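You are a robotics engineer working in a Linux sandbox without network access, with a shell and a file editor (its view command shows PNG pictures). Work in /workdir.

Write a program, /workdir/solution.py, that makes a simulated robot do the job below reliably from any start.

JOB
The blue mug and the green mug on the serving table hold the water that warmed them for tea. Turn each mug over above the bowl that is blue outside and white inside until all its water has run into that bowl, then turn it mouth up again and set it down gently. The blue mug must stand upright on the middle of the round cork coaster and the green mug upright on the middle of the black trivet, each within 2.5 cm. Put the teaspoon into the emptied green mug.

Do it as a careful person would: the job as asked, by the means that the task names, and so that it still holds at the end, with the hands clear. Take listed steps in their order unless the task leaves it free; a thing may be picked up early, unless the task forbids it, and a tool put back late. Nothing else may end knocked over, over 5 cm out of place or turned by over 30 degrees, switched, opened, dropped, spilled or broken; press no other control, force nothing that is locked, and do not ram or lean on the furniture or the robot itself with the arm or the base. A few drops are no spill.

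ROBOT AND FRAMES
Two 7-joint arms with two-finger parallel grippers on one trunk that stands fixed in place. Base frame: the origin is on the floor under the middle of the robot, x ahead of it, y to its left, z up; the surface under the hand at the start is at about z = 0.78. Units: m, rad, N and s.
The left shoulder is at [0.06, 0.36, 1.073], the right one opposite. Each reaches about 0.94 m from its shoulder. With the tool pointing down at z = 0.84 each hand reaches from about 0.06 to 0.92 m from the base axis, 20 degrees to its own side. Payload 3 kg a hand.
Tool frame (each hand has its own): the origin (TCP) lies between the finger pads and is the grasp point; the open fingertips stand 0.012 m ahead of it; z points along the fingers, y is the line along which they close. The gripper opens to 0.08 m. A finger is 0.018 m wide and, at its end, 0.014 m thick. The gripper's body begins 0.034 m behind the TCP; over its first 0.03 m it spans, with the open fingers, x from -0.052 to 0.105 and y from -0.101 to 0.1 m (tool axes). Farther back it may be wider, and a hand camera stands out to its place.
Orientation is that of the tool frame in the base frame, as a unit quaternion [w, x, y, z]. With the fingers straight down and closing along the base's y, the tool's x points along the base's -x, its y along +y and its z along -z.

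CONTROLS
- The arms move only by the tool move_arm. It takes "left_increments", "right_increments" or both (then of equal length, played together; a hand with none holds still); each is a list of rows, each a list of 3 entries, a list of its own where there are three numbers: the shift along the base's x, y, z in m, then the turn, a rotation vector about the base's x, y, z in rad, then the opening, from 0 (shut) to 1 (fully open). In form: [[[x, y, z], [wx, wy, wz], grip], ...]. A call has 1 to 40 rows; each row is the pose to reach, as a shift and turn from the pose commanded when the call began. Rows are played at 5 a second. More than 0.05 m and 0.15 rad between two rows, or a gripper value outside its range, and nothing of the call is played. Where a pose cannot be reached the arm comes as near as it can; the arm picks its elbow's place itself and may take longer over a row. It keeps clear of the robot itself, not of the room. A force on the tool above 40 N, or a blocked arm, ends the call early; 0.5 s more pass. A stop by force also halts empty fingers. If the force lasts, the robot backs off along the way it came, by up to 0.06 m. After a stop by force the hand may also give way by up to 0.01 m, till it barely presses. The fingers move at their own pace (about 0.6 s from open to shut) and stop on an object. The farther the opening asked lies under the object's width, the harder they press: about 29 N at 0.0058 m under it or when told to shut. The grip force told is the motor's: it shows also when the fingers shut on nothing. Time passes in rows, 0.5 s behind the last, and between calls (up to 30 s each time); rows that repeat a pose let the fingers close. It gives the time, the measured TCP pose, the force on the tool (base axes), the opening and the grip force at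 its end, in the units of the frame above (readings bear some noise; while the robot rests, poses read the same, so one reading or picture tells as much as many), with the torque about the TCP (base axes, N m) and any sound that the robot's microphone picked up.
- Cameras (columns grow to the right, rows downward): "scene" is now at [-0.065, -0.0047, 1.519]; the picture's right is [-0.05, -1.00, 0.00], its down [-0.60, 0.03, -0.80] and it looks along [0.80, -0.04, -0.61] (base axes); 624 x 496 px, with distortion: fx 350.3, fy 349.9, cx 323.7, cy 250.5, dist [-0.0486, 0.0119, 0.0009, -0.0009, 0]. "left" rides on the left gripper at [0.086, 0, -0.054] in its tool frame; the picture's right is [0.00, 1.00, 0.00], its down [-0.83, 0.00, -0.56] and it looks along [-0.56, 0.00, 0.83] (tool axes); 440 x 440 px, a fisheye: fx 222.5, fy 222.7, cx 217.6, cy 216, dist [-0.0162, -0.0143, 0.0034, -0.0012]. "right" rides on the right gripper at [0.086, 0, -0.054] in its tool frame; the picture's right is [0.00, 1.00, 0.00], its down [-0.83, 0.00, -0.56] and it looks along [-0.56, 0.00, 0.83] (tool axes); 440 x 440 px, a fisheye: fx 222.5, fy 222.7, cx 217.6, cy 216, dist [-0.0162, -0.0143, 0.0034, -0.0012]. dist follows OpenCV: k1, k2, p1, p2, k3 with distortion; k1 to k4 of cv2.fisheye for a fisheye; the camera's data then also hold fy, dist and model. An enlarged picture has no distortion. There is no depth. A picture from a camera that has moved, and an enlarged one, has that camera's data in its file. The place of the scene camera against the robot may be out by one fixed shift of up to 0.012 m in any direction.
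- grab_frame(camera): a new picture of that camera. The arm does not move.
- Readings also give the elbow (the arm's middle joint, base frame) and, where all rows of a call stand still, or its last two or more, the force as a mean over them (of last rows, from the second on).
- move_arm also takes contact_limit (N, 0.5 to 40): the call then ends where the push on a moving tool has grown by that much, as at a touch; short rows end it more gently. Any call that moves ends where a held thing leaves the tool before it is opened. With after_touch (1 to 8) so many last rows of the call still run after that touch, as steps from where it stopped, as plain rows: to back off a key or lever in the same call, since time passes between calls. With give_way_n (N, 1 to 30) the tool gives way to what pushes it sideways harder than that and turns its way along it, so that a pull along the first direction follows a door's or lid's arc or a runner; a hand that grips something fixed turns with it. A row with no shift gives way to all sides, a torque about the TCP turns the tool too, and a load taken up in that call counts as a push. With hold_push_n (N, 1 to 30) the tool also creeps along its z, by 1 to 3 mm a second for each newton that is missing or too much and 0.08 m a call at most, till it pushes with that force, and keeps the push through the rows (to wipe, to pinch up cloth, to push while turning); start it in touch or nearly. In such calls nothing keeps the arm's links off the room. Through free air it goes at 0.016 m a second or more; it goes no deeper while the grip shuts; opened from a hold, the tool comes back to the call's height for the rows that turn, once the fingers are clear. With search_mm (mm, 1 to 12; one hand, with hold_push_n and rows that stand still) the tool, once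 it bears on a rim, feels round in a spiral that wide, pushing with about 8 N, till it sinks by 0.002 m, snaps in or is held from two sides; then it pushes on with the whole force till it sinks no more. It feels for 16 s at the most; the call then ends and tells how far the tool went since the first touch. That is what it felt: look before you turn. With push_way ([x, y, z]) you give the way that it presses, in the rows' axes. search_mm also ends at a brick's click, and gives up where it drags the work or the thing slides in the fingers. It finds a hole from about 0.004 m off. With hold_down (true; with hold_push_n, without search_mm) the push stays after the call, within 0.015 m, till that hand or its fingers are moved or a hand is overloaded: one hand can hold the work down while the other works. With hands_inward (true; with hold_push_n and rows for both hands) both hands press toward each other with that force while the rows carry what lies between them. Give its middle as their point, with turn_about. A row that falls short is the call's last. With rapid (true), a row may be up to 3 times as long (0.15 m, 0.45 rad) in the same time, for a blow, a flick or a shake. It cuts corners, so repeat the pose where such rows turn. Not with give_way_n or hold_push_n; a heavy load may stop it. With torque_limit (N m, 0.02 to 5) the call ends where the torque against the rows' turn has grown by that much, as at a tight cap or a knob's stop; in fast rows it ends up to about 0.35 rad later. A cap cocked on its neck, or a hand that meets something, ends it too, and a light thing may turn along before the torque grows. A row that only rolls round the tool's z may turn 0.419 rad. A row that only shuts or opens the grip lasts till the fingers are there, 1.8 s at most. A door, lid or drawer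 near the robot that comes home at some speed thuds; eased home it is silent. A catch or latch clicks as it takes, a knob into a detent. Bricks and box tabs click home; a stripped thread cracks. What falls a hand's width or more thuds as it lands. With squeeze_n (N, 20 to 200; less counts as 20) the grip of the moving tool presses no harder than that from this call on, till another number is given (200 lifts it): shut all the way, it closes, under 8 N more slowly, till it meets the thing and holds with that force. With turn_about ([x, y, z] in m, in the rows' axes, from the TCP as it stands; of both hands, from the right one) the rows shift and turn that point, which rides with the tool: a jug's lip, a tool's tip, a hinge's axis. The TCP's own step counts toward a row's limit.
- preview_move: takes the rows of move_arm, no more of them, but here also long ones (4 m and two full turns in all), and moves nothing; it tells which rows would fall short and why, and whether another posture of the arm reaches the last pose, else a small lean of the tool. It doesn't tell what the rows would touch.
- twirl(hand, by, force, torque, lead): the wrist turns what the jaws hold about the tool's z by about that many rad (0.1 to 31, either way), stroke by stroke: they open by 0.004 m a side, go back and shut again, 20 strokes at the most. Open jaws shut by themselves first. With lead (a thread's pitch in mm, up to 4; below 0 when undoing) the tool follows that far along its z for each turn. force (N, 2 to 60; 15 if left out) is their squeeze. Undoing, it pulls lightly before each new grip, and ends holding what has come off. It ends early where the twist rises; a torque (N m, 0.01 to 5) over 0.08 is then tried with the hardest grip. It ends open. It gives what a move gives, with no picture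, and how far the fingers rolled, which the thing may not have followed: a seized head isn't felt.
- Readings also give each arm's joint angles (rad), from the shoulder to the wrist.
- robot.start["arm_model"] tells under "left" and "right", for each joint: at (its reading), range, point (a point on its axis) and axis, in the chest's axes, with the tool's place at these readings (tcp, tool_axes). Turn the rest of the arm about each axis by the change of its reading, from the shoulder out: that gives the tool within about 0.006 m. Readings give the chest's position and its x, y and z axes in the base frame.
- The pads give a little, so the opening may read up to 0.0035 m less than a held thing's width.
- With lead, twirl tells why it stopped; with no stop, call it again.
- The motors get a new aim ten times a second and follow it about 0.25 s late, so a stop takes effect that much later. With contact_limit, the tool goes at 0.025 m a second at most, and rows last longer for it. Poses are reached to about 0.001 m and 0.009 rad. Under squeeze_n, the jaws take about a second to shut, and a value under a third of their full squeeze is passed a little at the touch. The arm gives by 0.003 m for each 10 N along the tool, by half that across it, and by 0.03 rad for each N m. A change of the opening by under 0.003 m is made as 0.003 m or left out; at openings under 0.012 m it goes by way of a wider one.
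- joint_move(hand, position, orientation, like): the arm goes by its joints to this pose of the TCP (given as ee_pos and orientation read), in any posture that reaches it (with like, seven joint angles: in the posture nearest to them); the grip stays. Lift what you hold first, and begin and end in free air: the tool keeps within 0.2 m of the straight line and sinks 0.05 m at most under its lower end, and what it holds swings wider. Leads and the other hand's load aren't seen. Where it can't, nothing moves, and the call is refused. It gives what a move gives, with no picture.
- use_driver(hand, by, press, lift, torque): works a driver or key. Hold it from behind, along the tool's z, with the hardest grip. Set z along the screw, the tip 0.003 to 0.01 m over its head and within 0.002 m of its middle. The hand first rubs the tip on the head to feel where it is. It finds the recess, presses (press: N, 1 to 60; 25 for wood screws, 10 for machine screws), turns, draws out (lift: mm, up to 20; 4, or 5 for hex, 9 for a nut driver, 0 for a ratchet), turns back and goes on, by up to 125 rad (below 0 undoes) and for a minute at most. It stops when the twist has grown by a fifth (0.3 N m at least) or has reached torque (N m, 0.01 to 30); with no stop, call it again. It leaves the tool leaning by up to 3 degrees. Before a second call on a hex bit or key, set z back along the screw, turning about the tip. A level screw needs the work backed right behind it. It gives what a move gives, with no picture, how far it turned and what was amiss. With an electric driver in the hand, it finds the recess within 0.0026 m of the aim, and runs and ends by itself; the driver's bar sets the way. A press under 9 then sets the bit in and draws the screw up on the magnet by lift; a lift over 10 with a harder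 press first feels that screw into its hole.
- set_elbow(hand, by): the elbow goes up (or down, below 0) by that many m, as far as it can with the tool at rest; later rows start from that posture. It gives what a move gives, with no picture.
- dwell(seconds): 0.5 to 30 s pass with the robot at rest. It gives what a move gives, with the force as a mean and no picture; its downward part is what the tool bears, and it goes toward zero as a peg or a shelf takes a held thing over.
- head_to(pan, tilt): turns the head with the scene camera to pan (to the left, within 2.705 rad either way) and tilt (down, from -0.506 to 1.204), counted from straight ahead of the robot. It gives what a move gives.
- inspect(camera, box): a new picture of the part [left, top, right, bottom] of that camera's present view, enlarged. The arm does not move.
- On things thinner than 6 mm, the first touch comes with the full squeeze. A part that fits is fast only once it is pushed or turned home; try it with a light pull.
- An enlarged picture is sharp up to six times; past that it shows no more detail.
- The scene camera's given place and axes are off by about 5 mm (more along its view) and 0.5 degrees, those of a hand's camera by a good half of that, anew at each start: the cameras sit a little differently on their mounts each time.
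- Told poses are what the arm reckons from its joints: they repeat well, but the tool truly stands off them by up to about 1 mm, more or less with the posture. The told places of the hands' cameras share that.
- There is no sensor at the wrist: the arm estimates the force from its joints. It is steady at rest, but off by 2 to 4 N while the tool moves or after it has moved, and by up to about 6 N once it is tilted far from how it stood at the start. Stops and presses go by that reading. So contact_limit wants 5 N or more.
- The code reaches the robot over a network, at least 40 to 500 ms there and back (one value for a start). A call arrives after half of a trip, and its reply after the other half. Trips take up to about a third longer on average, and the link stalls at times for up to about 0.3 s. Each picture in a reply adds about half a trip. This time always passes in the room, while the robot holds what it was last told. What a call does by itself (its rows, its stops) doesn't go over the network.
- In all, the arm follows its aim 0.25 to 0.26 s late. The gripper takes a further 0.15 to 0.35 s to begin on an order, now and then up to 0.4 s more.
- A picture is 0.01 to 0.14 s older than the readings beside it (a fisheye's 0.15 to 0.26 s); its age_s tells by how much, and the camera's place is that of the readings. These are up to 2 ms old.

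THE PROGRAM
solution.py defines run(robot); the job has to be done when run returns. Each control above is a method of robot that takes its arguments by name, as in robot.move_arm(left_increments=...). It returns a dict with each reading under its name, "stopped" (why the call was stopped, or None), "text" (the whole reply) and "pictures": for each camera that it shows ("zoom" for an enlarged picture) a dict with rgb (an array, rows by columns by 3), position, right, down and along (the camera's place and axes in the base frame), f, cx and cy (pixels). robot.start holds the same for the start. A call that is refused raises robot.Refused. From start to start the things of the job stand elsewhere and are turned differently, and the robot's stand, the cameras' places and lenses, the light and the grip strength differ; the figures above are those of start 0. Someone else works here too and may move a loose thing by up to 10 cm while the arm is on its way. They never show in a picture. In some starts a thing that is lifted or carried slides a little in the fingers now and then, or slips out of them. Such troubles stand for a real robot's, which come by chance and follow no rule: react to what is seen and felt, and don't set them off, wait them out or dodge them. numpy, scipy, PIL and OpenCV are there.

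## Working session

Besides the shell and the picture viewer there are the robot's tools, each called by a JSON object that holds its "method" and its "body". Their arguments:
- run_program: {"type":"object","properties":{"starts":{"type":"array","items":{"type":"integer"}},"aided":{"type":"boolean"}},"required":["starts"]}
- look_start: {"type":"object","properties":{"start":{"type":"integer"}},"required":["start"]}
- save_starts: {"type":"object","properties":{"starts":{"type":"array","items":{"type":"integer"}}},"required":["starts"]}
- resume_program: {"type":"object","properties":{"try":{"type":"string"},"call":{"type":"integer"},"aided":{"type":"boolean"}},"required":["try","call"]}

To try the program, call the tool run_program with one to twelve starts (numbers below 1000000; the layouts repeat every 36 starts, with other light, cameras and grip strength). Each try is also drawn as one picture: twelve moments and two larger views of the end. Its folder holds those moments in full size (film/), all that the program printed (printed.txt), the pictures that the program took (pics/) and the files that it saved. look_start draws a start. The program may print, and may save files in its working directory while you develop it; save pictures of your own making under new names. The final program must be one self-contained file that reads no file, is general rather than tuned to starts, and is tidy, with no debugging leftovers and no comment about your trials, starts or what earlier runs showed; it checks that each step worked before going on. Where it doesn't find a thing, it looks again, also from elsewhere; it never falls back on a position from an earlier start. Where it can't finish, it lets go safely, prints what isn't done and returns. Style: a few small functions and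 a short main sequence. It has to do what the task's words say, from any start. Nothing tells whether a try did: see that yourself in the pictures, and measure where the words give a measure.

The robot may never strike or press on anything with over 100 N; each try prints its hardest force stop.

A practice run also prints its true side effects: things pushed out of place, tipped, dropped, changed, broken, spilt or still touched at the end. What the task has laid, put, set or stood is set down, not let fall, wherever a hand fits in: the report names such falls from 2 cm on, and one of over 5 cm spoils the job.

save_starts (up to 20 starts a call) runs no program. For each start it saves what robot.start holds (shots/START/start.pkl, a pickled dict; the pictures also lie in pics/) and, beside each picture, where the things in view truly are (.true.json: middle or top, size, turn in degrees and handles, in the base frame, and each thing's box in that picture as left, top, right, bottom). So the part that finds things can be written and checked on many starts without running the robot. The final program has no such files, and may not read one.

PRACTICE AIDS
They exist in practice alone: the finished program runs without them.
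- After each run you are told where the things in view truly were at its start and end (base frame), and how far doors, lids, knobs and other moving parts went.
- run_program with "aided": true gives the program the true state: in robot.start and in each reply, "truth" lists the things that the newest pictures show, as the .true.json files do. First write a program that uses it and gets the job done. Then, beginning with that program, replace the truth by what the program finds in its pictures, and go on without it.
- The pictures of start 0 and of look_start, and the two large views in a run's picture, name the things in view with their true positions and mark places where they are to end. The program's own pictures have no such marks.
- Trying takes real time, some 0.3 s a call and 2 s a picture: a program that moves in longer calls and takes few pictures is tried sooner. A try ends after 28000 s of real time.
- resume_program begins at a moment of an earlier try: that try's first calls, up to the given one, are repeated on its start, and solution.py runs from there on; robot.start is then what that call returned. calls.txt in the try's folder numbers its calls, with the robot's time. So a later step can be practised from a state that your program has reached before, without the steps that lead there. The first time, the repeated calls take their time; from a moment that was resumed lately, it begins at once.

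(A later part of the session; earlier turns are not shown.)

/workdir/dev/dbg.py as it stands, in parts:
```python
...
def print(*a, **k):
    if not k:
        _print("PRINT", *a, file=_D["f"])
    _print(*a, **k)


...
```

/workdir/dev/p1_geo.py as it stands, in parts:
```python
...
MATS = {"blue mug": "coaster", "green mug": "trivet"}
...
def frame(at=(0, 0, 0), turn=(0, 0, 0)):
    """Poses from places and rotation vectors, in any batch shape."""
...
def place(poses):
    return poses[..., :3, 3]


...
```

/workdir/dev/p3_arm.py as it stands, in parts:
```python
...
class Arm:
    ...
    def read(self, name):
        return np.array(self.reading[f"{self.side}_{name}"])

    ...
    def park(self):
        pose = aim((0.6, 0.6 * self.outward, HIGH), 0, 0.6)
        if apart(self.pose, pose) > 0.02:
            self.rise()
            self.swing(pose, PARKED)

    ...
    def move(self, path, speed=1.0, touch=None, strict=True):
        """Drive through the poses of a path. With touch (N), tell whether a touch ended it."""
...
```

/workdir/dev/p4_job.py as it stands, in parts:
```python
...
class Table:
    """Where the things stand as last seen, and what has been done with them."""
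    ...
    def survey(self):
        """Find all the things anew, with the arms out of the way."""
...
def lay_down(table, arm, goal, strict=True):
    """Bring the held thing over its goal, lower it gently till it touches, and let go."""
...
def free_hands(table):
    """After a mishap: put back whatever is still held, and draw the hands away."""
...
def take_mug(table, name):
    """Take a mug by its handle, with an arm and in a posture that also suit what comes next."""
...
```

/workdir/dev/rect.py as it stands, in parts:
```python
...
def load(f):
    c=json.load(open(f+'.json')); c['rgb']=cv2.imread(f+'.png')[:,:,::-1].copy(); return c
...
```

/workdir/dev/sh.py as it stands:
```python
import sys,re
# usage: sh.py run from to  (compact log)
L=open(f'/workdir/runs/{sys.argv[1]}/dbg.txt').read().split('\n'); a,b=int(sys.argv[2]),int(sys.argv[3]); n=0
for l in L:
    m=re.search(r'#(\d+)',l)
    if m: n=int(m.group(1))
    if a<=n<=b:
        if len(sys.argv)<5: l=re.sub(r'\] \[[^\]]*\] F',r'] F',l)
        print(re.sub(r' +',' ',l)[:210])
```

```bash
cd /workdir && python3 dev/sh.py 023_start5 0 32; echo; python3 dev/sh.py 023_start8 0 32
```

```text
 #1 4s joint l 0 [0.6 0.6 1.08] F [-0.5 0.4 1. ] op 0.08 0.1 
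 #2 8s joint r 0 [ 0.6 -0.6 1.08] F [1.4 2.7 0.7] op 0.08 0.0 
 #7 find coaster 0.91 [0.72 0.392 0.78 ] h 0 err [ 1.3 -17.9 -3. ] yaw -166.0 tilt 0 z [0.78, 0.786]
 #7 find coaster 0.36 [ 0.592 -0.241 0.78 ] h 0 err [-127. -651. -3.] yaw -166.0 tilt 0 z [0.78, 0.786]
 #7 find coaster 0.36 [ 0.592 -0.241 0.78 ] h 0 err [-127. -650.9 -3. ] yaw -166.0 tilt 0 z [0.78, 0.786]
 #7 find trivet 0.30 [1.098 0.28 0.78 ] h 0 err [452. 681. -9.] yaw 39.0 tilt 0 z [0.78, 0.798]
 #7 find trivet 0.30 [1.098 0.28 0.78 ] h 0 err [452. 680.7 -9. ] yaw 39.0 tilt 0 z [0.78, 0.798]
 #7 find trivet 0.78 [ 0.637 -0.416 0.78 ] h 0 err [ -8.8 -15.2 -9. ] yaw 39.0 tilt 0 z [0.78, 0.798]
 #7 find bowl 0.91 [0.695 0.179 0.78 ] h 0 err [ 0.7 -16. -34. ] yaw -113.0 tilt 0 z [0.78, 0.848]
 #7 find bowl 0.91 [0.695 0.179 0.78 ] h 0 err [ 0.8 -16. -34. ] yaw -113.0 tilt 0 z [0.78, 0.848]
 #7 find blue mug 0.74 [0.973 0.385 0.78 ] h 0 err [ -0.1 -20.2 -47. ] yaw 180.0 tilt 0 z [0.78, 0.875]
 #7 find blue mug 0.43 [0.973 0.385 0.78 ] h 0 err [ -0.2 -19.7 -47. ] yaw 180.0 tilt 0 z [0.78, 0.875]
 #7 find green mug 1.00 [ 0.648 -0.146 0.78 ] h 0 err [ 0.6 -14. -47. ] yaw 180.0 tilt 0 z [0.78, 0.875]
 #7 find green mug 1.00 [ 0.647 -0.146 0.78 ] h 0 err [ 0.5 -13.8 -47. ] yaw 180.0 tilt 0 z [0.78, 0.875]
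 #7 find teaspoon 0.92 [0.712 0.02 0.78 ] h 0 err [ 0. -15. -7.] yaw 0.0 tilt 0 z [0.78, 0.794]
 #7 find teaspoon 0.92 [0.712 0.02 0.78 ] h 0 err [ 0. -15. -7.] yaw 0.0 tilt 0 z [0.78, 0.794]
 #7 find teaspoon 0.30 [ 0.854 -0.228 0.78 ] h 96 err [ 142. -263. -7.] yaw 0.0 tilt 0 z [0.78, 0.794]
SURVEY unseen [] ['blue mug 253', 'green mug 271']
 plan room 0.24 cost -0.25 [0. 0.621 0.233 0.426 1.543 2.762 0.788 2.671 0. ]
 #8 35s joint l 0 [0.7 0.385 1.08 ] F [-0.5 0.3 0.7] op 0.08 0.0 
 #9 38s move_ l 9 [0.858 0.384 0.968] F [-1.1 -0.6 -0.4] op 0.044 0.1 
 #10 find blue mug 0.90 [0.975 0.406 0.78 ] h 0 err [ 1.8 1.4 -47. ] yaw 180.0 tilt 0 z [0.78, 0.875]
 look blue mug off 21.7 heading -0.1
 #11 42s move_ l 9 [0.873 0.407 0.859] F [-0.2 -1.7 0.9] op 0.044 0.2 
 #12 find blue mug 0.78 [0.975 0.406 0.78 ] h 0 err [ 1.6 0.5 -47. ] yaw 180.0 tilt 0 z [0.78, 0.875]
 look blue mug off 0.8 heading 0.0
 #13 46s move_ l 11 [0.905 0.405 0.835] F [-0.2 -0.2 0.5] op 0.044 0.1 
 #14 48s move_ l 4 [0.905 0.405 0.835] F [ 0.3 -0.2 0.1] op 0.0139 29.2 
 #15 51s move_ l 12 [0.904 0.407 0.942] F [-0.4 -0.9 1.2] op 0.0 22.4 STOP stopped in row 12 (left hand): the held thing left the tool; the commanded pose is now the measured one 
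PRINT Trying to empty the blue mug and stand it on the coaster: the blue mug has slipped out of the fingers.
 #16 54s move_ l 4 [0.904 0.407 0.942] F [ 0.2 -0.4 0.7] op 0.0445 0.1 
 #17 56s move_ l 7 [0.856 0.406 0.977] F [0. 0.5 0.1] op 0.0445 0.0 
 #18 59s move_ l 9 [0.7 0.407 1.08 ] F [-0.5 0.1 0.7] op 0.0445 0.2 
 #19 61s joint l 0 [0.601 0.6 1.08 ] F [-0.6 -0.1 0.1] op 0.0445 0.2 
 #24 find coaster 0.94 [0.72 0.392 0.78 ] h 0 err [ 1.3 -18. -3. ] yaw -166.0 tilt 0 z [0.78, 0.786]
 #24 find coaster 0.31 [0.594 0.099 0.78 ] h 0 err [-125.1 -310.8 -3. ] yaw -166.0 tilt 0 z [0.78, 0.786]
 #24 find trivet 0.35 [1.098 0.28 0.78 ] h 0 err [452. 681. -9.] yaw 39.0 tilt 0 z [0.78, 0.798]
 #24 find trivet 0.35 [1.098 0.28 0.78 ] h 0 err [452. 680.8 -9. ] yaw 39.0 tilt 0 z [0.78, 0.798]
 #24 find trivet 0.78 [ 0.637 -0.416 0.78 ] h 0 err [ -8.6 -15. -9. ] yaw 39.0 tilt 0 z [0.78, 0.798]
 #24 find bowl 0.82 [0.695 0.179 0.78 ] h 0 err [ 0.7 -15.7 -34. ] yaw -113.0 tilt 0 z [0.78, 0.848]
 #24 find bowl 0.81 [0.695 0.179 0.78 ] h 0 err [ 0.9 -15.8 -34. ] yaw -113.0 tilt 0 z [0.78, 0.848]
 #24 find blue mug 0.39 [0.73 0.267 0.78 ] h 0 err [-100.9 -72.5 -31. ] yaw 125.0 tilt 89 z [0.749, 0.872]
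 #24 find blue mug 0.42 [0.731 0.267 0.78 ] h 0 err [-100.8 -72.7 -31. ] yaw 125.0 tilt 89 z [0.749, 0.872]
 #24 find blue mug -0.00 [0.945 0.376 0.78 ] h 0 err [113.3 36.3 -31. ] yaw 125.0 tilt 89 z [0.749, 0.872]
 #24 find blue mug 0.00 [0.945 0.376 0.78 ] h 0 err [113.3 36.3 -31. ] yaw 125.0 tilt 89 z [0.749, 0.872]
 #24 find blue mug 0.00 [0.945 0.376 0.78 ] h 0 err [113.3 36.3 -31. ] yaw 125.0 tilt 89 z [0.749, 0.872]
 #24 find green mug 1.00 [ 0.648 -0.146 0.78 ] h 0 err [ 0.6 -14. -47. ] yaw 180.0 tilt 0 z [0.78, 0.875]
 #24 find green mug 1.00 [ 0.647 -0.146 0.78 ] h 0 err [ 0.5 -13.9 -47. ] yaw 180.0 tilt 0 z [0.78, 0.875]
 #24 find teaspoon 0.92 [0.712 0.02 0.78 ] h 0 err [ 0. -15. -7.] yaw 0.0 tilt 0 z [0.78, 0.794]
 #24 find teaspoon 0.93 [0.712 0.02 0.78 ] h 0 err [ 0. -15. -7.] yaw 0.0 tilt 0 z [0.78, 0.794]
 #24 find teaspoon 0.32 [ 0.854 -0.23 0.78 ] h 96 err [ 142. -265. -7.] yaw 0.0 tilt 0 z [0.78, 0.794]
 #25 77s joint l 0 [0.6 0.221 1.08 ] F [-1.3 0.5 0.9] op 0.0445 0.0 
 #27 81s joint l 0 [0.6 0.6 1.08] F [-0.8 1.2 -0.6] op 0.0445 0.0 
 #27 find blue mug 0.41 [0.822 0.34 0.78 ] h 0 err [ -9. 0.7 -31. ] yaw 125.0 tilt 89 z [0.749, 0.872]
 #27 find blue mug -0.00 [0.945 0.376 0.78 ] h 0 err [113.3 36.3 -31. ] yaw 125.0 tilt 89 z [0.749, 0.872]
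 #28 84s joint r 0 [ 0.6 -0.22 1.08] F [ 1. 2. -0.3] op 0.08 0.1 
 #30 87s joint r 0 [ 0.6 -0.6 1.08] F [1.5 4.6 1.3] op 0.08 0.0 
 #30 find blue mug 0.00 [0.945 0.376 0.78 ] h 0 err [113.3 36.3 -31. ] yaw 125.0 tilt 89 z [0.749, 0.872]
SURVEY unseen ['blue mug'] ['blue mug 255', 'green mug 270']
PRINT Trying to empty the blue mug and stand it on the coaster: the blue mug is nowhere to be seen.

 #1 4s joint l 0 [0.6 0.6 1.08] F [-1.8 -1.1 -1.7] op 0.08 0.1 
 #2 9s joint r 0 [ 0.6 -0.6 1.08] F [-1.3 3.1 -2.2] op 0.08 0.0 
 #7 find coaster 0.92 [0.616 0.331 0.78 ] h 0 err [-9.9 4.4 -3. ] yaw 26.0 tilt 0 z [0.78, 0.786]
 #7 find coaster 0.69 [0.616 0.332 0.78 ] h 0 err [-10. 4.8 -3. ] yaw 26.0 tilt 0 z [0.78, 0.786]
 #7 find coaster 0.35 [ 0.582 -0.164 0.78 ] h 0 err [ -43.7 -491.4 -3. ] yaw 26.0 tilt 0 z [0.78, 0.786]
 #7 find trivet 0.42 [1.095 0.359 0.78 ] h 0 err [453.9 659.6 -9. ] yaw -5.0 tilt 0 z [0.78, 0.798]
 #7 find trivet 0.80 [ 0.624 -0.296 0.78 ] h 0 err [-17.1 5.3 -9. ] yaw -5.0 tilt 0 z [0.78, 0.798]
 #7 find trivet 0.78 [ 0.624 -0.296 0.78 ] h 0 err [-17.4 5.1 -9. ] yaw -5.0 tilt 0 z [0.78, 0.798]
 #7 find bowl 0.82 [0.824 0.089 0.78 ] h 0 err [-11.5 4.2 -34. ] yaw -35.0 tilt 0 z [0.78, 0.848]
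 #7 find bowl 0.80 [0.825 0.089 0.78 ] h 0 err [-11.4 4.1 -34. ] yaw -35.0 tilt 0 z [0.78, 0.848]
 #7 find blue mug 0.96 [0.877 0.322 0.78 ] h 0 err [ -9.3 4.3 -47. ] yaw 180.0 tilt 0 z [0.78, 0.875]
 #7 find blue mug 0.94 [0.877 0.322 0.78 ] h 0 err [ -9.2 4.4 -47. ] yaw 180.0 tilt 0 z [0.78, 0.875]
 #7 find green mug 0.46 [ 0.674 -0.087 0.78 ] h 0 err [-10.4 3.5 -47. ] yaw 180.0 tilt 0 z [0.78, 0.875]
 #7 find green mug 0.83 [ 0.674 -0.087 0.78 ] h 0 err [ -9.9 4.1 -47. ] yaw 180.0 tilt 0 z [0.78, 0.875]
 #7 find green mug 0.83 [ 0.674 -0.087 0.78 ] h 0 err [ -9.9 4.2 -47. ] yaw 180.0 tilt 0 z [0.78, 0.875]
 #7 find teaspoon 0.74 [0.582 0.054 0.78 ] h 92 err [-11. 5. -7.] yaw 95.0 tilt 0 z [0.78, 0.794]
 #7 find teaspoon 0.73 [0.584 0.054 0.78 ] h 88 err [-9. 5. -7.] yaw 95.0 tilt 0 z [0.78, 0.794]
 #7 find teaspoon 0.38 [0.868 0.026 0.78 ] h -4 err [275. -23. -7.] yaw 95.0 tilt 0 z [0.78, 0.794]
SURVEY unseen [] ['blue mug 261', 'green mug 215']
 plan room 0.34 cost -0.19 [-0.73 0.614 0.326 0.242 1.786 2.75 0.7 2.694 0.001]
 #8 33s joint l 0 [0.7 0.322 1.08 ] F [-1.6 0.7 -2.4] op 0.08 0.0 
 #9 35s move_ l 7 [0.763 0.323 0.969] F [-1.7 -0.1 -2.8] op 0.0441 0.1 
 #10 find blue mug 0.93 [0.89 0.318 0.78 ] h 0 err [ 4.3 0.4 -47. ] yaw 180.0 tilt 0 z [0.78, 0.875]
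 look blue mug off 14.2 heading -0.0
 #11 38s move_ l 9 [0.787 0.319 0.858] F [-1. -0.6 -2.7] op 0.0441 0.0 
 #12 find blue mug 0.97 [0.891 0.318 0.78 ] h 0 err [ 4.9 -0.1 -47. ] yaw 180.0 tilt 0 z [0.78, 0.875]
 look blue mug off 0.8 heading -0.6
 #13 41s move_ l 11 [0.821 0.319 0.835] F [-2.8 0.3 -1.7] op 0.0441 0.1 
 #14 43s move_ l 4 [0.821 0.319 0.835] F [-2.7 -0.3 -1.5] op 0.0139 33.9 
 #15 46s move_ l 12 [0.821 0.318 0.945] F [-1. -0.4 -7.8] op 0.0139 33.9 
 #16 held blue mug [-3.784 -0.523 88.549] dip 36.5 tilt 1 h -1 err [4. 0.4 1.1] yaw 179.0 tilt 0 z [0.889, 0.985]
 #17 49s move_ l 12 [0.785 0.208 0.943] F [-2.3 0. -3.7] op 0.0 26.3 STOP stopped in row 8 (left hand): the held thing left the tool; the commanded pose is now the measured one 
PRINT Trying to empty the blue mug and stand it on the coaster: the blue mug has slipped out of the fingers.
 #18 52s move_ l 4 [0.785 0.207 0.943] F [-2.4 -0.1 -3.6] op 0.0441 0.1 
 #19 54s move_ l 7 [0.736 0.208 0.978] F [-1.7 -0.8 -3.8] op 0.0441 0.0 
 #20 56s move_ l 6 [0.7 0.208 1.081] F [-0.3 -0.4 -3.5] op 0.0441 0.1 
 #21 58s joint l 0 [0.6 0.6 1.08] F [-0.2 -0.5 -2.6] op 0.0441 0.0 
 #26 find coaster 0.92 [0.616 0.331 0.78 ] h 0 err [-9.8 4.4 -3. ] yaw 26.0 tilt 0 z [0.78, 0.786]
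 #26 find coaster 0.69 [0.616 0.332 0.78 ] h 0 err [-10. 4.9 -3. ] yaw 26.0 tilt 0 z [0.78, 0.786]
 #26 find coaster 0.35 [ 0.583 -0.164 0.78 ] h 0 err [ -43.4 -490.7 -3. ] yaw 26.0 tilt 0 z [0.78, 0.786]
 #26 find trivet 0.59 [1.096 0.359 0.78 ] h 0 err [454.6 659.7 -9. ] yaw -5.0 tilt 0 z [0.78, 0.798]
 #26 find trivet 0.79 [ 0.624 -0.295 0.78 ] h 0 err [-16.7 5.7 -9. ] yaw -5.0 tilt 0 z [0.78, 0.798]
 #26 find trivet 0.77 [ 0.623 -0.296 0.78 ] h 0 err [-17.5 5. -9. ] yaw -5.0 tilt 0 z [0.78, 0.798]
 #26 find bowl 0.69 [0.825 0.088 0.78 ] h 0 err [-11.5 3.6 -34. ] yaw -36.0 tilt 0 z [0.78, 0.848]
 #26 find bowl 0.69 [0.824 0.088 0.78 ] h 0 err [-11.6 3.5 -34. ] yaw -36.0 tilt 0 z [0.78, 0.848]
 #26 find blue mug 0.51 [0.718 0.186 0.78 ] h 0 err [-122. -18.1 -50. ] yaw -97.0 tilt 89 z [0.762, 0.899]
 #26 find blue mug 0.50 [0.718 0.186 0.78 ] h 0 err [-122.2 -18.1 -50. ] yaw -97.0 tilt 89 z [0.762, 0.899]
 #26 find green mug 0.46 [ 0.674 -0.087 0.78 ] h 0 err [-10.4 3.6 -47. ] yaw 180.0 tilt 0 z [0.78, 0.875]
 #26 find green mug 0.83 [ 0.674 -0.087 0.78 ] h 0 err [ -9.9 4.1 -47. ] yaw 180.0 tilt 0 z [0.78, 0.875]
 #26 find green mug 0.83 [ 0.674 -0.087 0.78 ] h 0 err [ -9.9 4.2 -47. ] yaw 180.0 tilt 0 z [0.78, 0.875]
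 #26 find teaspoon 0.75 [0.584 0.054 0.78 ] h 88 err [-9. 5. -7.] yaw 95.0 tilt 0 z [0.78, 0.794]
 #26 find teaspoon 0.74 [0.584 0.054 0.78 ] h 88 err [-9. 5. -7.] yaw 95.0 tilt 0 z [0.78, 0.794]
 #26 find teaspoon 0.41 [0.874 0.026 0.78 ] h 0 err [281. -23. -7.] yaw 95.0 tilt 0 z [0.78, 0.794]
SURVEY unseen [] ['blue mug 178', 'green mug 214']
 plan room 0.33 cost -0.20 [-0.465 0.628 0.571 -0.051 2.198 2.75 0.758 2.689 0.004]
 #27 80s joint l 0 [0.604 0.186 1.08 ] F [-2. 1. -3.6] op 0.0441 0.0 
 #28 82s move_ l 6 [0.605 0.187 0.969] F [-1.8 0. -2.4] op 0.0441 0.0 
 #29 find blue mug 0.35 [0.781 0.12 0.78 ] h 0 err [-59.5 -83.5 -50. ] yaw -97.0 tilt 89 z [0.762, 0.899]
 #29 find blue mug 0.29 [0.736 0.207 0.78 ] h 0 err [-104.6 3.6 -50. ] yaw -97.0 tilt 89 z [0.762, 0.899]
 look blue mug off 213.7 heading 146.3
PRINT Trying to empty the blue mug and stand it on the coaster: the blue mug is not where the hand was going.
 #30 84s move_ l 6 [0.605 0.187 1.08 ] F [-2.4 1. -3.1] op 0.0441 0.0 
 #31 86s joint l 0 [0.6 0.601 1.08 ] F [-0.3 0.4 -1.1] op 0.0441 0.1 
```

View /workdir/runs/023_start5/film.png

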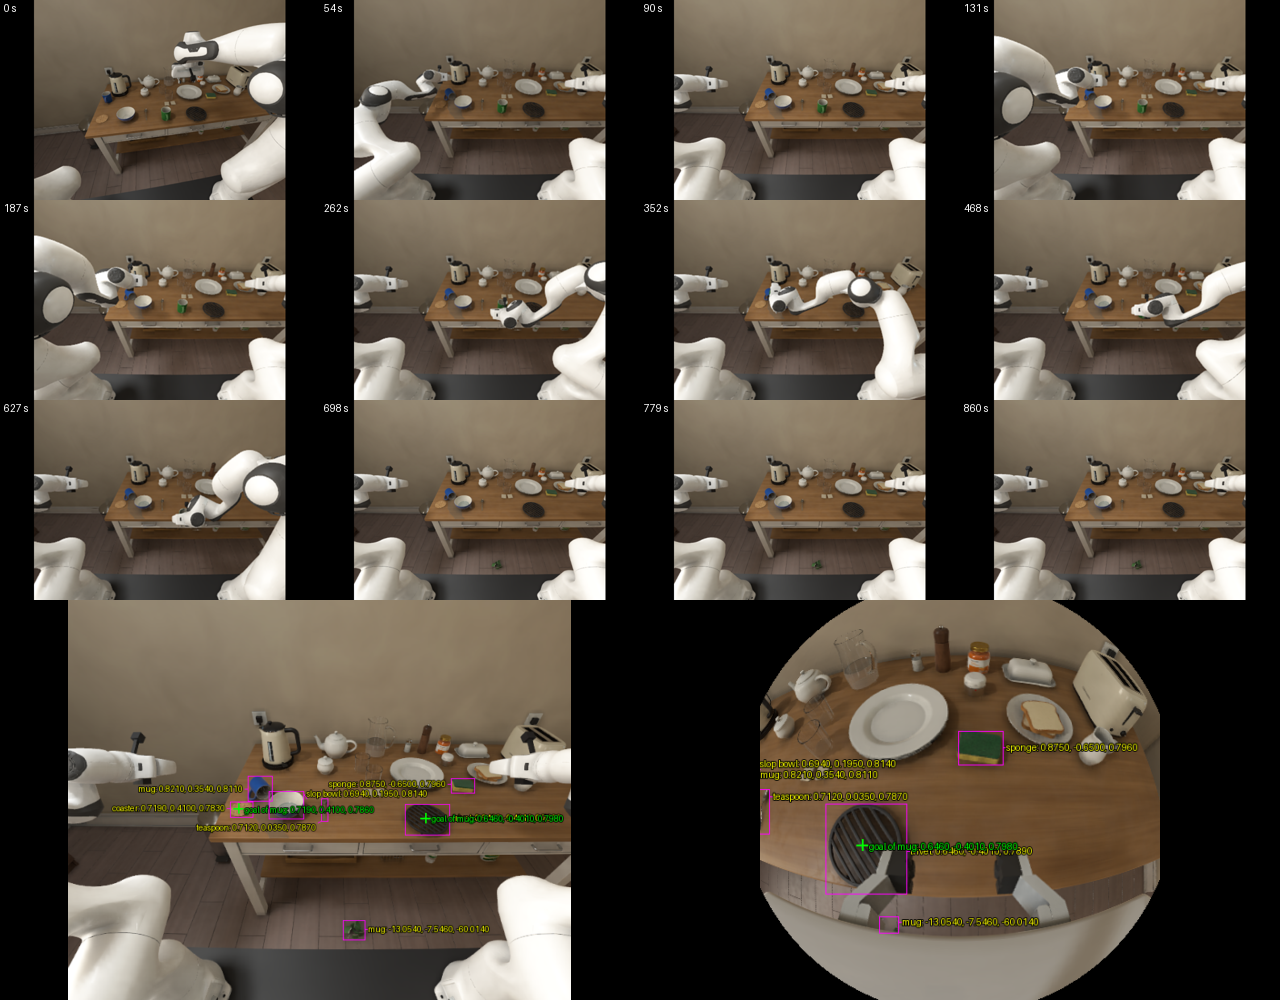

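```bash
cd /workdir && python3 dev/sh.py 023_start11 8 26 | grep -v "find \(coaster\|trivet\|teaspoon\|green\|bowl\)"; echo; grep -n "held\|PRINT\|STOP" runs/023_start11/dbg.txt | cut -c1-200 | sed -n 3,40p
```

```text
 #8 32s joint l 0 [0.699 0.137 1.08 ] F [0.2 0.8 0.9] op 0.0799 0.1 
 #9 34s move_ l 8 [0.814 0.138 0.969] F [-1. -1.1 2.9] op 0.0439 0.1 
 #10 find blue mug 0.87 [0.941 0.13 0.78 ] h 0 err [ 1.5 -1.3 -47. ] yaw 180.0 tilt 0 z [0.78, 0.875]
 look blue mug off 14.9 heading 0.3
 #11 37s move_ l 11 [0.856 0.129 0.872] F [0.4 0.4 1.4] op 0.0439 0.1 
 #12 find blue mug 0.74 [0.94 0.129 0.78 ] h 0 err [ 1. -1.5 -47. ] yaw 180.0 tilt 0 z [0.78, 0.875]
 look blue mug off 0.8 heading -0.3
 #13 40s move_ l 11 [0.871 0.13 0.835] F [-0.3 -0.7 1.3] op 0.0439 0.0 
 #14 42s move_ l 4 [0.871 0.13 0.835] F [ 0.7 -0.4 0.9] op 0.0139 25.8 
 #15 45s move_ l 12 [0.87 0.129 0.945] F [ 0.5 0.5 -3.5] op 0.0139 25.8 
 #16 held blue mug [62.507 1.028 81.517] dip 88.3 tilt 20 h -0 err [ 3.7 -0.7 0.9] yaw 179.0 tilt 2 z [0.887, 0.986]
PRINT Trying to empty the blue mug and stand it on the coaster: the blue mug has slid in the fingers.
 #17 46s move_ l 10 [0.87 0.131 0.945] F [-0.1 -0.1 -3.2] op 0.0139 26.3 
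 #18 48s move_ l 11 [0.87 0.131 0.942] F [-0.6 -0.4 -3.9] op 0.0139 25.5 
 #19 50s move_ l 26 [0.868 0.132 0.929] F [ 0.2 0.6 -2.5] op 0.0139 26.0 
 #20 51s move_ l 25 [0.866 0.131 0.928] F [-0.2 0.2 -2.8] op 0.0139 25.8 
 #21 53s move_ l 4 [0.867 0.131 0.928] F [ 0.9 0.4 -0.9] op 0.0439 0.0 
 #22 55s move_ l 7 [0.857 0.13 0.987] F [-1.1 -1.2 1. ] op 0.0439 0.1 
 #23 57s move_ l 9 [0.699 0.131 1.079] F [ 1.4 -0.5 0.4] op 0.0439 0.1 
 #24 60s joint l 0 [0.6 0.6 1.08] F [ 1.4 -0.2 2.7] op 0.0439 0.0 

63:PRINT Trying to empty the blue mug and stand it on the coaster: the blue mug is nowhere to be seen.
87:PRINT Trying to empty the blue mug and stand it on the coaster: the blue mug is nowhere to be seen.
111:PRINT Trying to empty the blue mug and stand it on the coaster: the blue mug is nowhere to be seen.
135:PRINT Trying to empty the blue mug and stand it on the coaster: the blue mug is nowhere to be seen.
161:PRINT Trying to empty the blue mug and stand it on the coaster: the blue mug is nowhere to be seen.
197: #99 held green mug [-11.391  -0.719  92.234] dip 32.0 tilt 2 h -0 err [ 4.2 -0.2 -1.4] yaw 180.0 tilt 1 z [0.89, 0.986]
201: #102 held green mug [-12.411   0.211  89.968] dip 30.6 tilt 19 h 7 err [ 3.2 -0.6 -1.6] yaw -173.0 tilt 19 z [0.885, 1.005]
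207: #107 held green mug [-12.987  -0.224  88.637] dip 29.8 tilt 1 h -8 err [ 2.2 -0.8 -1.3] yaw 172.0 tilt 1 z [0.885, 0.982]
210: #109 held green mug [  5.559   0.971 110.658] dip 45.7 tilt 16 h -21 err [16.3 -7.4  3.5] yaw 159.0 tilt 0 z [0.896, 0.991]
211:PRINT Trying to empty the green mug and stand it on the trivet: the green mug has slid in the fingers.
214:   #112 251s move_ r 17 [ 0.619 -0.176  0.86 ] [-0.4   0.5   0.69  2.21 -2.21  0.47 -0.94] F [-0.5  1.3 -0.7] op 0.0139 25.8 STOP stopped in row 6 (right hand): the force on the tool changed by as
256: #138 held green mug [ 8.14   0.773 89.224] dip 44.4 tilt 0 h 5 err [ 1.8 -0.3 -1.4] yaw -175.0 tilt 0 z [0.89, 0.985]
259: #140 held green mug [ 8.491  0.014 89.   ] dip 44.6 tilt 0 h -7 err [ 1.5 -0.3 -1.3] yaw 173.0 tilt 0 z [0.896, 0.992]
263: #142 held green mug [ 9.204  0.356 89.735] dip 45.2 tilt 1 h -9 err [ 2.9 -0.2 -1.6] yaw 171.0 tilt 0 z [0.819, 0.915]
265:   #144 314s move_ r 17 [ 0.574 -0.419  0.853] [-1.59  1.01  1.25  2.48 -2.48  0.69 -1.49] F [ 0.8  1.4 -2.6] op 0.0139 26.0 STOP stopped in row 10 (right hand): the force on the tool changed by a
294:PRINT Trying to put the teaspoon into the green mug: neither arm can take the teaspoon where it has to go.
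318:PRINT Trying to put the teaspoon into the green mug: neither arm can take the teaspoon where it has to go.
341:PRINT Trying to put the teaspoon into the green mug: neither arm can take the teaspoon where it has to go.
366:PRINT Trying to put the teaspoon into the green mug: neither arm can take the teaspoon where it has to go.
390:PRINT Trying to put the teaspoon into the green mug: neither arm can take the teaspoon where it has to go.
414:PRINT Trying to put the teaspoon into the green mug: neither arm can take the teaspoon where it has to go.
438:PRINT Not done: empty the blue mug and stand it on the coaster; put the teaspoon into the green mug.
```

```bash
cd /workdir && grep  "held\|PRINT\|STOP\|look green" runs/023_start5/dbg.txt | cut -c1-200 | sed 's/  */ /g' | sed -n 1,70p
```

```text
 #15 51s move_ l 12 [0.904 0.407 0.942] [-0.79 1.28 1.08 1.3 -1.94 0.4 -2.17] F [-0.4 -0.9 1.2] op 0.0 22.4 STOP stopped in row 12 (left hand): the held thing left the tool; the commanded pos
PRINT Trying to empty the blue mug and stand it on the coaster: the blue mug has slipped out of the fingers.
PRINT Trying to empty the blue mug and stand it on the coaster: the blue mug is nowhere to be seen.
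PRINT Trying to empty the blue mug and stand it on the coaster: the blue mug is nowhere to be seen.
PRINT Trying to empty the blue mug and stand it on the coaster: the blue mug is nowhere to be seen.
PRINT Trying to empty the blue mug and stand it on the coaster: the blue mug is nowhere to be seen.
PRINT Trying to empty the blue mug and stand it on the coaster: the blue mug is nowhere to be seen.
 look green mug off 14.9 heading -0.3
 look green mug off 1.2 heading -0.6
 #94 held green mug [-29.113 0.156 94.527] dip 30.2 tilt 3 h -1 err [ 2. 1.2 -0.4] yaw 178.0 tilt 3 z [0.867, 0.967]
PRINT Trying to empty the green mug and stand it on the trivet: the green mug has slid in the fingers.
 #97 260s move_ r 17 [ 0.583 -0.131 0.854] [-0.64 0.75 1.08 2.4 -2.51 1.05 -0.83] F [-0.2 1.2 -2.7] op 0.0139 29.5 STOP stopped in row 8 (right hand): the force on the tool changed by as much
 look green mug off 14.8 heading -1.2
 look green mug off 2.6 heading -1.1
 #123 held green mug [-18.527 -0.56 86.515] dip 26.7 tilt 2 h -1 err [ 3.1 0.2 -0.6] yaw 179.0 tilt 3 z [0.885, 0.985]
 #128 held green mug [-19.244 -0.182 88.621] dip 26.8 tilt 23 h 10 err [ 3.7 1.6 -1.5] yaw -169.0 tilt 23 z [0.882, 1.005]
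 #133 held green mug [-17.706 0.364 87.993] dip 27.8 tilt 1 h 23 err [3.6 2. 0.4] yaw -158.0 tilt 1 z [0.885, 0.981]
 #135 held green mug [ -4.099 0.731 103.096] dip 38.7 tilt 11 h -23 err [12.5 -5.7 4.6] yaw 156.0 tilt 1 z [0.894, 0.992]
PRINT Trying to empty the green mug and stand it on the trivet: the green mug has slid in the fingers.
 #138 383s move_ r 18 [ 0.574 -0.132 0.857] [-0.12 0.39 0.56 2.33 -2.28 0.63 -0.65] F [ 0.3 5.6 -3.4] op 0.0138 28.9 STOP stopped in row 4 (right hand): the force on the tool changed by as muc
 look green mug off 14.6 heading -0.2
 look green mug off 0.7 heading -0.1
 #164 held green mug [-5.118 -0.484 89.071] dip 34.9 tilt 0 h 0 err [2.8 1. 0.2] yaw 180.0 tilt 0 z [0.89, 0.986]
 #166 held green mug [ 13.439 -0.333 110.034] dip 49.7 tilt 15 h -29 err [17.1 -8.4 6.2] yaw 151.0 tilt 5 z [0.886, 0.99]
PRINT Trying to empty the green mug and stand it on the trivet: the green mug has slid in the fingers.
 #169 462s move_ r 19 [ 0.547 -0.133 0.866] [-0.86 0.83 1.28 2.43 -2.12 0.9 -1.21] F [-0.7 3.1 -2.5] op 0.0139 29.1 STOP stopped in row 4 (right hand): the force on the tool changed by as muc
 look green mug off 14.3 heading 1.5
 look green mug off 0.9 heading 1.8
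 #195 held green mug [-8.438 0.111 88.877] dip 33.4 tilt 0 h 2 err [3.1 0.9 0.1] yaw -179.0 tilt 0 z [0.889, 0.985]
 #197 held green mug [ 10.543 -0.619 109.194] dip 48.7 tilt 15 h -29 err [14.9 -7. 2.4] yaw 150.0 tilt 0 z [0.895, 0.99]
PRINT Trying to empty the green mug and stand it on the trivet: the green mug has slid in the fingers.
 #200 542s move_ r 17 [ 0.516 -0.133 0.859] [ 0.72 0.26 -0.28 2.39 -2.22 0.27 -0.54] F [-0.7 2.6 -0.7] op 0.0139 29.0 STOP stopped in row 7 (right hand): the force on the tool changed by as muc
 look green mug off 14.2 heading 3.5
 look green mug off 0.4 heading 3.7
 #226 held green mug [-9.241 -0.085 88.63 ] dip 32.5 tilt 2 h 4 err [ 2.5 0.7 -1.1] yaw -177.0 tilt 3 z [0.885, 0.986]
 #228 held green mug [ 9.363 0.114 109.98 ] dip 47.9 tilt 15 h -25 err [17.8 -8. 4.8] yaw 155.0 tilt 3 z [0.889, 0.991]
PRINT Trying to empty the green mug and stand it on the trivet: the green mug has slid in the fingers.
 #231 624s move_ r 17 [ 0.488 -0.137 0.864] [ 0.67 0.18 -0.21 2.48 -2.26 0.31 -0.53] F [-0.6 3.4 -0.6] op 0.0138 28.8 STOP stopped in row 4 (right hand): the force on the tool changed by as muc
PRINT Trying to empty the green mug and stand it on the trivet: the green mug is nowhere to be seen.
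PRINT Trying to put the teaspoon into the green mug: the green mug is nowhere to be seen.
PRINT Trying to put the teaspoon into the green mug: the green mug is nowhere to be seen.
PRINT Trying to put the teaspoon into the green mug: the green mug is nowhere to be seen.
PRINT Trying to put the teaspoon into the green mug: the green mug is nowhere to be seen.
PRINT Trying to put the teaspoon into the green mug: the green mug is nowhere to be seen.
PRINT Trying to put the teaspoon into the green mug: the green mug is nowhere to be seen.
PRINT Not done: empty the blue mug and stand it on the coaster; empty the green mug and stand it on the trivet; put the teaspoon into the green mug.
```

```bash
cd /workdir && ls runs | tr '\n' ' '; echo; for d in runs/*start2 runs/*start17; do echo == $d; grep -h "held .* mug\|left the tool\|PRINT" $d/dbg.txt $d/printed.txt 2>/dev/null | sed 's/  */ /g' | cut -c1-150 | head -20; done; python3 - <<'E'
import json,glob
f=sorted(glob.glob('/workdir/shots/5/**/*scene*.true.json',recursive=True))[0]
d=json.load(open(f)); print([t for t in (d if isinstance(d,list) else d.get('things',d)) if t['name']=='mug'][0])
E
grep "plan room" runs/023_start5/dbg.txt | head -3
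```

```text
003_start0 004_start0 005_start0 005_start5 006_start0 007_start0 008_start0 009_start0 010_start0 010_start15 010_start8 011_start0 011_start8 012_start1 012_start2 012_start24 012_start3 013_start1 013_start2 014_start1 014_start2 015_start1 015_start2 016_start2 017_start2 018_start1 018_start24 018_start3 018_start40 019_start1 020_start40 021_start17 022_start5 023_start10 023_start11 023_start21 023_start5 023_start6 023_start7 023_start8 023_start9 
== runs/012_start2
 #18 held blue mug [-30.581 0.048 86.656] dip 26.7 tilt 1 h -0 err [ 0.2 3.3 -0.6] yaw 178.0 tilt 0 z [0.799, 0.895]
 #20 held blue mug [-30.366 -0.402 86.731] dip 26.8 tilt 1 h -0 err [ 0.9 3.1 -1. ] yaw 179.0 tilt 1 z [0.889, 0.985]
 #23 held blue mug [-31.17 -0.367 86.445] dip 26.3 tilt 20 h -8 err [ 1. 2.5 -0.7] yaw 171.0 tilt 20 z [0.883, 1.002]
 #28 held blue mug [-31.453 0.375 86.343] dip 26.1 tilt 1 h 4 err [-0.1 2.6 -0.9] yaw -178.0 tilt 1 z [0.885, 0.981]
 #30 held blue mug [-31.189 -0.369 86.439] dip 26.3 tilt 0 h 3 err [ 0.1 3. -0.7] yaw -178.0 tilt 1 z [0.895, 0.993]
 #32 held blue mug [-31.282 -0.113 86.405] dip 26.2 tilt 0 h 3 err [-0.1 2.8 -1.1] yaw -178.0 tilt 1 z [0.805, 0.902]
 #54 held green mug [-13.597 -0.949 91.696] dip 39.9 tilt 2 h -1 err [-2.5 0.4 -1.4] yaw 179.0 tilt 0 z [0.799, 0.894]
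 #56 held green mug [-13.328 -0.467 91.735] dip 40.1 tilt 2 h -1 err [-1.3 0.2 -1.3] yaw 179.0 tilt 0 z [0.89, 0.985]
 #61 held green mug [-14.438 -0.745 91.567] dip 39.4 tilt 19 h -14 err [-1.9 -0.2 -0.4] yaw 167.0 tilt 19 z [0.88, 1.004]
 #66 held green mug [-14.097 -1.078 91.62 ] dip 39.6 tilt 0 h -30 err [-1.2 0.2 -0.2] yaw 151.0 tilt 2 z [0.884, 0.982]
 #70 held green mug [-15.591 -1.094 91.378] dip 38.6 tilt 1 h -23 err [-1.7 0.6 -1.3] yaw 157.0 tilt 1 z [0.894, 0.991]
 #72 held green mug [-14.791 -0.851 91.511] dip 39.1 tilt 1 h -23 err [-1.9 0.8 -0.8] yaw 158.0 tilt 2 z [0.817, 0.917]
PRINT Trying to put the teaspoon into the green mug: the teaspoon is not where the hand was going.
PRINT Trying to put the teaspoon into the green mug: the teaspoon is not where the hand was going.
PRINT Trying to put the teaspoon into the green mug: the teaspoon is not where the hand was going.
PRINT Trying to put the teaspoon into the green mug: the teaspoon is not where the hand was going.
PRINT Trying to put the teaspoon into the green mug: the teaspoon is not where the hand was going.
PRINT Trying to put the teaspoon into the green mug: the teaspoon is not where the hand was going.
PRINT Not done: put the teaspoon into the green mug.
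== runs/013_start2
== runs/014_start2
74 54 35 op 0.0139 F 23.8 1 [-141.4 115.1 49.4] stopped in row 10 (left hand): the held thing left the tool;[729.6 175.8 964.1]
== runs/015_start2
69 57 35 op 0.0139 F 39.9 1 [-104.2 1. 21.8] stopped in row 7 (right hand): the held thing left the tool;[ 610.3 -276.1 934.4]
== runs/016_start2
up 421.2 [ 24. 0. -66.] 0 z 0.8928 0.0 31.2 [-0.12, 0.14, 0.05] stopped in row 4 (right hand): the held thing left the tool; the commanded pose is now
== runs/017_start2
== runs/021_start17
{'name': 'mug', 'centre': [0.955, 0.405, 0.827], 'size': [0.116, 0.078, 0.095], 'yaw': 180.0, 'tilt': 0, 'foot_top_z': [0.78, 0.875], 'handles': [[0.902, 0.405, 0.835]], 'box': [169, 226, 195, 257]}
 plan room 0.24 cost -0.25 [0.    0.621 0.233 0.426 1.543 2.762 0.788 2.671 0.   ]
 plan room 0.28 cost -0.10 [ 0.023  0.573 -0.42  -0.035  1.461  2.759  0.712  2.552  0.027]
 plan room 0.28 cost -0.16 [ 0.554  0.507 -0.056 -0.559  1.493  2.758 -0.11   2.396  0.001]
```

```bash
cd /workdir && ls runs/023_start8 runs/023_start8/pics | head -40; sed -n 1,20p runs/023_start8/calls.txt | cut -c1-220
```

```text
runs/023_start8:
calls.txt
dbg.txt
film
film.png
log.pkl
pics
printed.txt
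solution.py

runs/023_start8/pics:
000_left.json
000_left.png
000_right.json
000_right.png
000_scene.json
000_scene.png
005_scene.json
005_scene.png
006_zoom.json
006_zoom.png
007_zoom.json
007_zoom.png
008_zoom.json
008_zoom.png
012_left.json
012_left.png
015_left.json
015_left.png
020_left.json
020_left.png
029_scene.json
029_scene.png
030_zoom.json
030_zoom.png
031_zoom.json
031_zoom.png
032_zoom.json
032_zoom.png
036_left.json
1 4.3 s joint_move
2 8.8 s joint_move
3 10.1 s head_to
4 10.4 s grab_frame
5 10.8 s inspect
6 11.2 s inspect
7 11.6 s inspect
8 32.9 s joint_move
9 35.1 s move_arm
10 35.3 s grab_frame
11 38.0 s move_arm
12 38.3 s grab_frame
13 41.4 s move_arm
14 43.3 s move_arm
15 46.5 s move_arm
16 46.7 s grab_frame
17 49.1 s move_arm
18 51.5 s move_arm
19 53.6 s move_arm
20 55.6 s move_arm
```

```bash
cd /workdir/dev && cat > ex1.py <<'E'


# ---- experiment: how far does a held mug slide?
np.set_printoptions(precision=1, suppress=True, linewidth=220)
BAR = np.array([-EXR, 0, EXZ])
def _state(arm, tag):
    r = arm.robot.grab_frame(camera=arm.side)
    ts = [t for t in r["truth"] if t["name"] == "mug"]
    if not ts:
        return print(tag, "no mug")
    t = min(ts, key=lambda t: norm(np.array(t["centre"]) - place(arm.pose)))
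    h = (np.array(t["handles"][0]) - place(arm.pose)) * 1e3
    print(tag, f"{arm.reading['clock']:.0f}s z {place(arm.pose)[2]:.3f} handle-tcp", h, "tilt", t["tilt"], "op", arm.read("opening"), arm.read("gripper_force"))
def look_past_load(arm):
    pass
def run(robot):
    table = Table(robot)
    table.survey()
    for name in MATS:
        try:
            arm, manner = take_mug(table, name)
            _state(arm, name + " up")
            home = arm.pose
            for i in range(4):
                arm.move([frame((0, -0.1 * arm.outward * ((i + 1) % 2), 0)) @ home], 0.7)
                _state(arm, i)
            lay_down(table, arm, table.poses[name], strict=False)
            arm.park()
        except Trouble as e:
            print(e); _state(arm if 'arm' in dir() else table.arms[0], "lost")
            free_hands(table); table.survey()
E
cat > exb.sh <<'E'
#!/bin/sh
cd /workdir/dev; f=$1; shift
(cat p1_geo.py p2_vision.py p3_arm.py p4_job.py; echo; for a in "$@"; do echo "$a"; done; cat $f) > ../solution.py
python3 -m py_compile ../solution.py; rm -rf ../__pycache__
E
sh exb.sh ex1.py "EXR,EXZ=0.067,0.040"
```

```text
(no output)
```

{"method": "run_program", "body": {"starts": [5,8], "aided": true}}

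```text
start 5: the program ran to its end; ended at 141 s after 55 calls; force stops 0; side effects: none; picture: runs/024_start5/film.png
truly, at the start (base frame, m): mug middle [0.955, 0.405, 0.827], turned 180.0 degrees; slop bowl middle [0.694, 0.195, 0.814], turned -113.0 degrees; coaster top [0.719, 0.41, 0.786], turned -166.0 degrees; mug middle [0.629, -0.132, 0.827], turned 180.0 degrees; trivet top [0.646, -0.401, 0.798], turned 39.0 degrees; teaspoon middle [0.712, 0.035, 0.787], turned 0.0 degrees; trivet middle [0.646, -0.401, 0.789], turned 39.0 degrees; tea bag middle [0.834, -0.234, 0.784]; tea bag middle [0.833, -0.172, 0.784]
truly, at the end (base frame, m): mug middle [0.955, 0.405, 0.827], turned 180.0 degrees; slop bowl middle [0.694, 0.195, 0.814], turned -113.0 degrees; coaster top [0.719, 0.41, 0.786], turned -166.0 degrees; mug middle [0.63, -0.132, 0.827], turned 179.0 degrees; trivet top [0.646, -0.401, 0.798], turned 39.0 degrees; teaspoon middle [0.712, 0.035, 0.787], turned 0.0 degrees; trivet middle [0.646, -0.401, 0.789], turned 39.0 degrees; coaster middle [0.719, 0.41, 0.783], turned -166.0 degrees; sponge middle [0.875, -0.65, 0.796]
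truly, parts that move: kettle lid turns from 0 (shut) to 82 (open) degrees: -0 at the start, -0 to -0 on the way, -0 at the end; kettle switch turns from 0 (shut) to 14 (open) degrees: 0 at the start, 0 to 0 on the way, 0 at the end; left serving table drawer slides from 0 (shut) to 340 (open) mm: 0 at the start, 0 to 0 on the way, 0 at the end; middle serving table drawer slides from 0 (shut) to 340 (open) mm: 0 at the start, 0 to 0 on the way, 0 at the end
blue mug up 50s z 0.929 handle-tcp [-5.9 -0.4 15.8] tilt 0 op 0.0139 29.1
0 54s z 0.929 handle-tcp [-6.4 -0.4 15.6] tilt 0 op 0.0139 28.9
1 57s z 0.929 handle-tcp [-5.9 -0.1 15. ] tilt 0 op 0.0139 28.8
2 60s z 0.929 handle-tcp [-5.8  0.1 15.6] tilt 1 op 0.0139 28.7
3 63s z 0.929 handle-tcp [-5.8  0.2 14.6] tilt 1 op 0.0139 29.0
green mug up 109s z 0.929 handle-tcp [-8.4  0.6 15.5] tilt 0 op 0.0139 29.4
0 112s z 0.929 handle-tcp [-7.1  0.6 15.6] tilt 0 op 0.0139 28.8
1 116s z 0.930 handle-tcp [-6.7 -0.2 14.9] tilt 0 op 0.0139 28.7
2 119s z 0.929 handle-tcp [-7.3  0.1 15.3] tilt 0 op 0.0139 29.1
3 122s z 0.930 handle-tcp [-6.7 -0.5 15.9] tilt 0 op 0.0139 29.0

start 8: the program ran to its end; ended at 127 s after 55 calls; force stops 0; side effects: mug tipped; spilled 59 ml or g; something was spilt; picture: runs/024_start8/film.png
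truly, at the start (base frame, m): mug middle [0.868, 0.318, 0.827], turned 180.0 degrees; slop bowl middle [0.836, 0.085, 0.814], turned -35.0 degrees; coaster top [0.626, 0.327, 0.786], turned 26.0 degrees; mug middle [0.666, -0.091, 0.827], turned 180.0 degrees; trivet top [0.641, -0.301, 0.798], turned -5.0 degrees; teaspoon middle [0.593, 0.049, 0.787], turned 95.0 degrees; trivet middle [0.641, -0.301, 0.789], turned -5.0 degrees; coaster middle [0.626, 0.327, 0.783], turned 26.0 degrees
truly, at the end (base frame, m): mug middle [0.869, 0.318, 0.827], turned 179.0 degrees; slop bowl middle [0.836, 0.085, 0.814], turned -35.0 degrees; coaster top [0.626, 0.327, 0.786], turned 26.0 degrees; mug middle [0.675, 0.024, 0.811], turned 108.0 degrees; trivet top [0.641, -0.301, 0.798], turned -5.0 degrees; teaspoon middle [0.593, 0.049, 0.787], turned 95.0 degrees; sponge middle [0.875, -0.6, 0.796]; coaster middle [0.626, 0.327, 0.783], turned 26.0 degrees; trivet middle [0.641, -0.301, 0.789], turned -5.0 degrees
truly, parts that move: kettle switch turns from 0 (shut) to 14 (open) degrees: 0 at the start, 0 to 0 on the way, 0 at the end; kettle lid turns from 0 (shut) to 82 (open) degrees: -0 at the start, -0 to -0 on the way, -0 at the end; left serving table drawer slides from 0 (shut) to 340 (open) mm: 0 at the start, 0 to 0 on the way, 0 at the end; middle serving table drawer slides from 0 (shut) to 340 (open) mm: 0 at the start, 0 to 0 on the way, 0 at the end
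blue mug up 46s z 0.930 handle-tcp [-8.3  0.  15.5] tilt 0 op 0.0139 34.5
0 48s z 0.931 handle-tcp [-7.9 -0.3 15.4] tilt 1 op 0.0139 34.1
1 51s z 0.930 handle-tcp [-7.9 -0.1 15.3] tilt 1 op 0.0139 34.1
2 53s z 0.931 handle-tcp [-7.7 -0.2 15.3] tilt 1 op 0.0139 34.0
3 56s z 0.931 handle-tcp [-7.8  0.  15.2] tilt 1 op 0.0139 33.9
the green mug has slipped out of the fingers
lost 71s z 1.079 handle-tcp [ 215.6 -282.  -244.5] tilt 0 op 0.0439 0.1
```

```bash
cd /workdir && sed -n 28,50p runs/024_start8/calls.txt | cut -c1-200; ls runs/024_start8/film; cat runs/024_start8/printed.txt | tail -3; cat runs/016_start2/printed.txt | cut -c1-170 | tail -12;  cat runs/015_start2/printed.txt | cut -c1-150 | tail -12; cat runs/014_start2/printed.txt | cut -c1-150 | tail -8
```

```text
28 64.3 s move_arm
29 66.5 s move_arm
30 69.2 s move_arm
31 71.2 s joint_move
32 82.1 s joint_move
33 84.0 s move_arm
34 84.3 s grab_frame
35 87.2 s move_arm
36 87.4 s grab_frame
37 90.7 s move_arm
38 92.8 s move_arm
39 95.7 s move_arm
40 95.9 s grab_frame
41 98.2 s move_arm
42 100.3 s move_arm
43 102.3 s move_arm
44 105.5 s joint_move
45 106.7 s head_to
46 107.0 s grab_frame
47 107.4 s inspect
48 107.8 s inspect
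49 108.2 s inspect
50 118.5 s joint_move
00_0s.png
01_10s.png
02_32s.png
03_42s.png
04_53s.png
05_64s.png
06_71s.png
07_87s.png
08_98s.png
09_107s.png
10_118s.png
11_127s.png
3 56s z 0.931 handle-tcp [-7.8  0.  15.2] tilt 1 op 0.0139 33.9
the green mug has slipped out of the fingers
lost 71s z 1.079 handle-tcp [ 215.6 -282.  -244.5] tilt 0 op 0.0439 0.1
dwell 416.2 [ 51.  -0. -11.] 1 z 0.8562 0.0138 40.2 [0.09, 0.37, 0.12] None
up 417.7 [ 50.  -0. -11.] 1 z 0.8691 0.0138 40.4 [0.02, 0.43, -0.13] None
up 419.2 [ 50.   0. -11.] 1 z 0.8809 0.0138 40.4 [0.18, 0.21, 0.23] None
up 421.2 [ 24.   0. -66.] 0 z 0.8928 0.0 31.2 [-0.12, 0.14, 0.05] stopped in row 4 (right hand): the held thing left the tool; the commanded pose is now the measured one
72 57 35 op 0.0139 F 24.6 1 1 1 2
69 57 35 op 0.0139 F 39.8 0 1 1 1
69 57 35 op 0.0139 F 39.9 1 1 1 0
69 57 35 op 0.0139 F 39.9 1 1 1 1
69 57 35 op 0.0139 F 39.6 1 0 [-3.4  0.5  1.1] [-4.2  0.7  0.4]
69 57 35 op 0.0139 F 40.2 1 1 1 1
69 57 35 op 0.0139 F 39.6 1 0 1 0
69 57 35 op 0.0139 F 40.5 1 2 2 [-2.8  0.5  1.3]
69 57 35 op 0.0139 F 40.3 0 1 1 1
69 57 35 op 0.0139 F 40.4 [-17.8  -1.3   6.6] [-17.3  -0.3   6.2] [-16.9   0.5   6.8] [-16.8  -0.7   6.4]
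69 57 35 op 0.0139 F 39.6 1 3 [-3.1  0.6  1. ] [-3.  -0.4  1. ]
69 57 35 op 0.0139 F 39.9 1 [-104.2    1.    21.8] stopped in row 7 (right hand): the held thing left the tool;[ 610.3 -276.1  934.4]
69 57 35 op 0.0139 F 39.9 1 1 1 1
69 57 35 op 0.0139 F 40.1 1 1 1 2
72 57 35 op 0.0139 F 40.2 1 1 1 0
72 57 35 op 0.0139 F 24.4 1 2 2 [-2.8  1.5  0.9]
74 54 35 op 0.0139 F 23.8 1 [-141.4  115.1   49.4] stopped in row 10 (left hand): the held thing left the tool;[729.6 175.8 964.1]
ENDED the arm has no room for that
```

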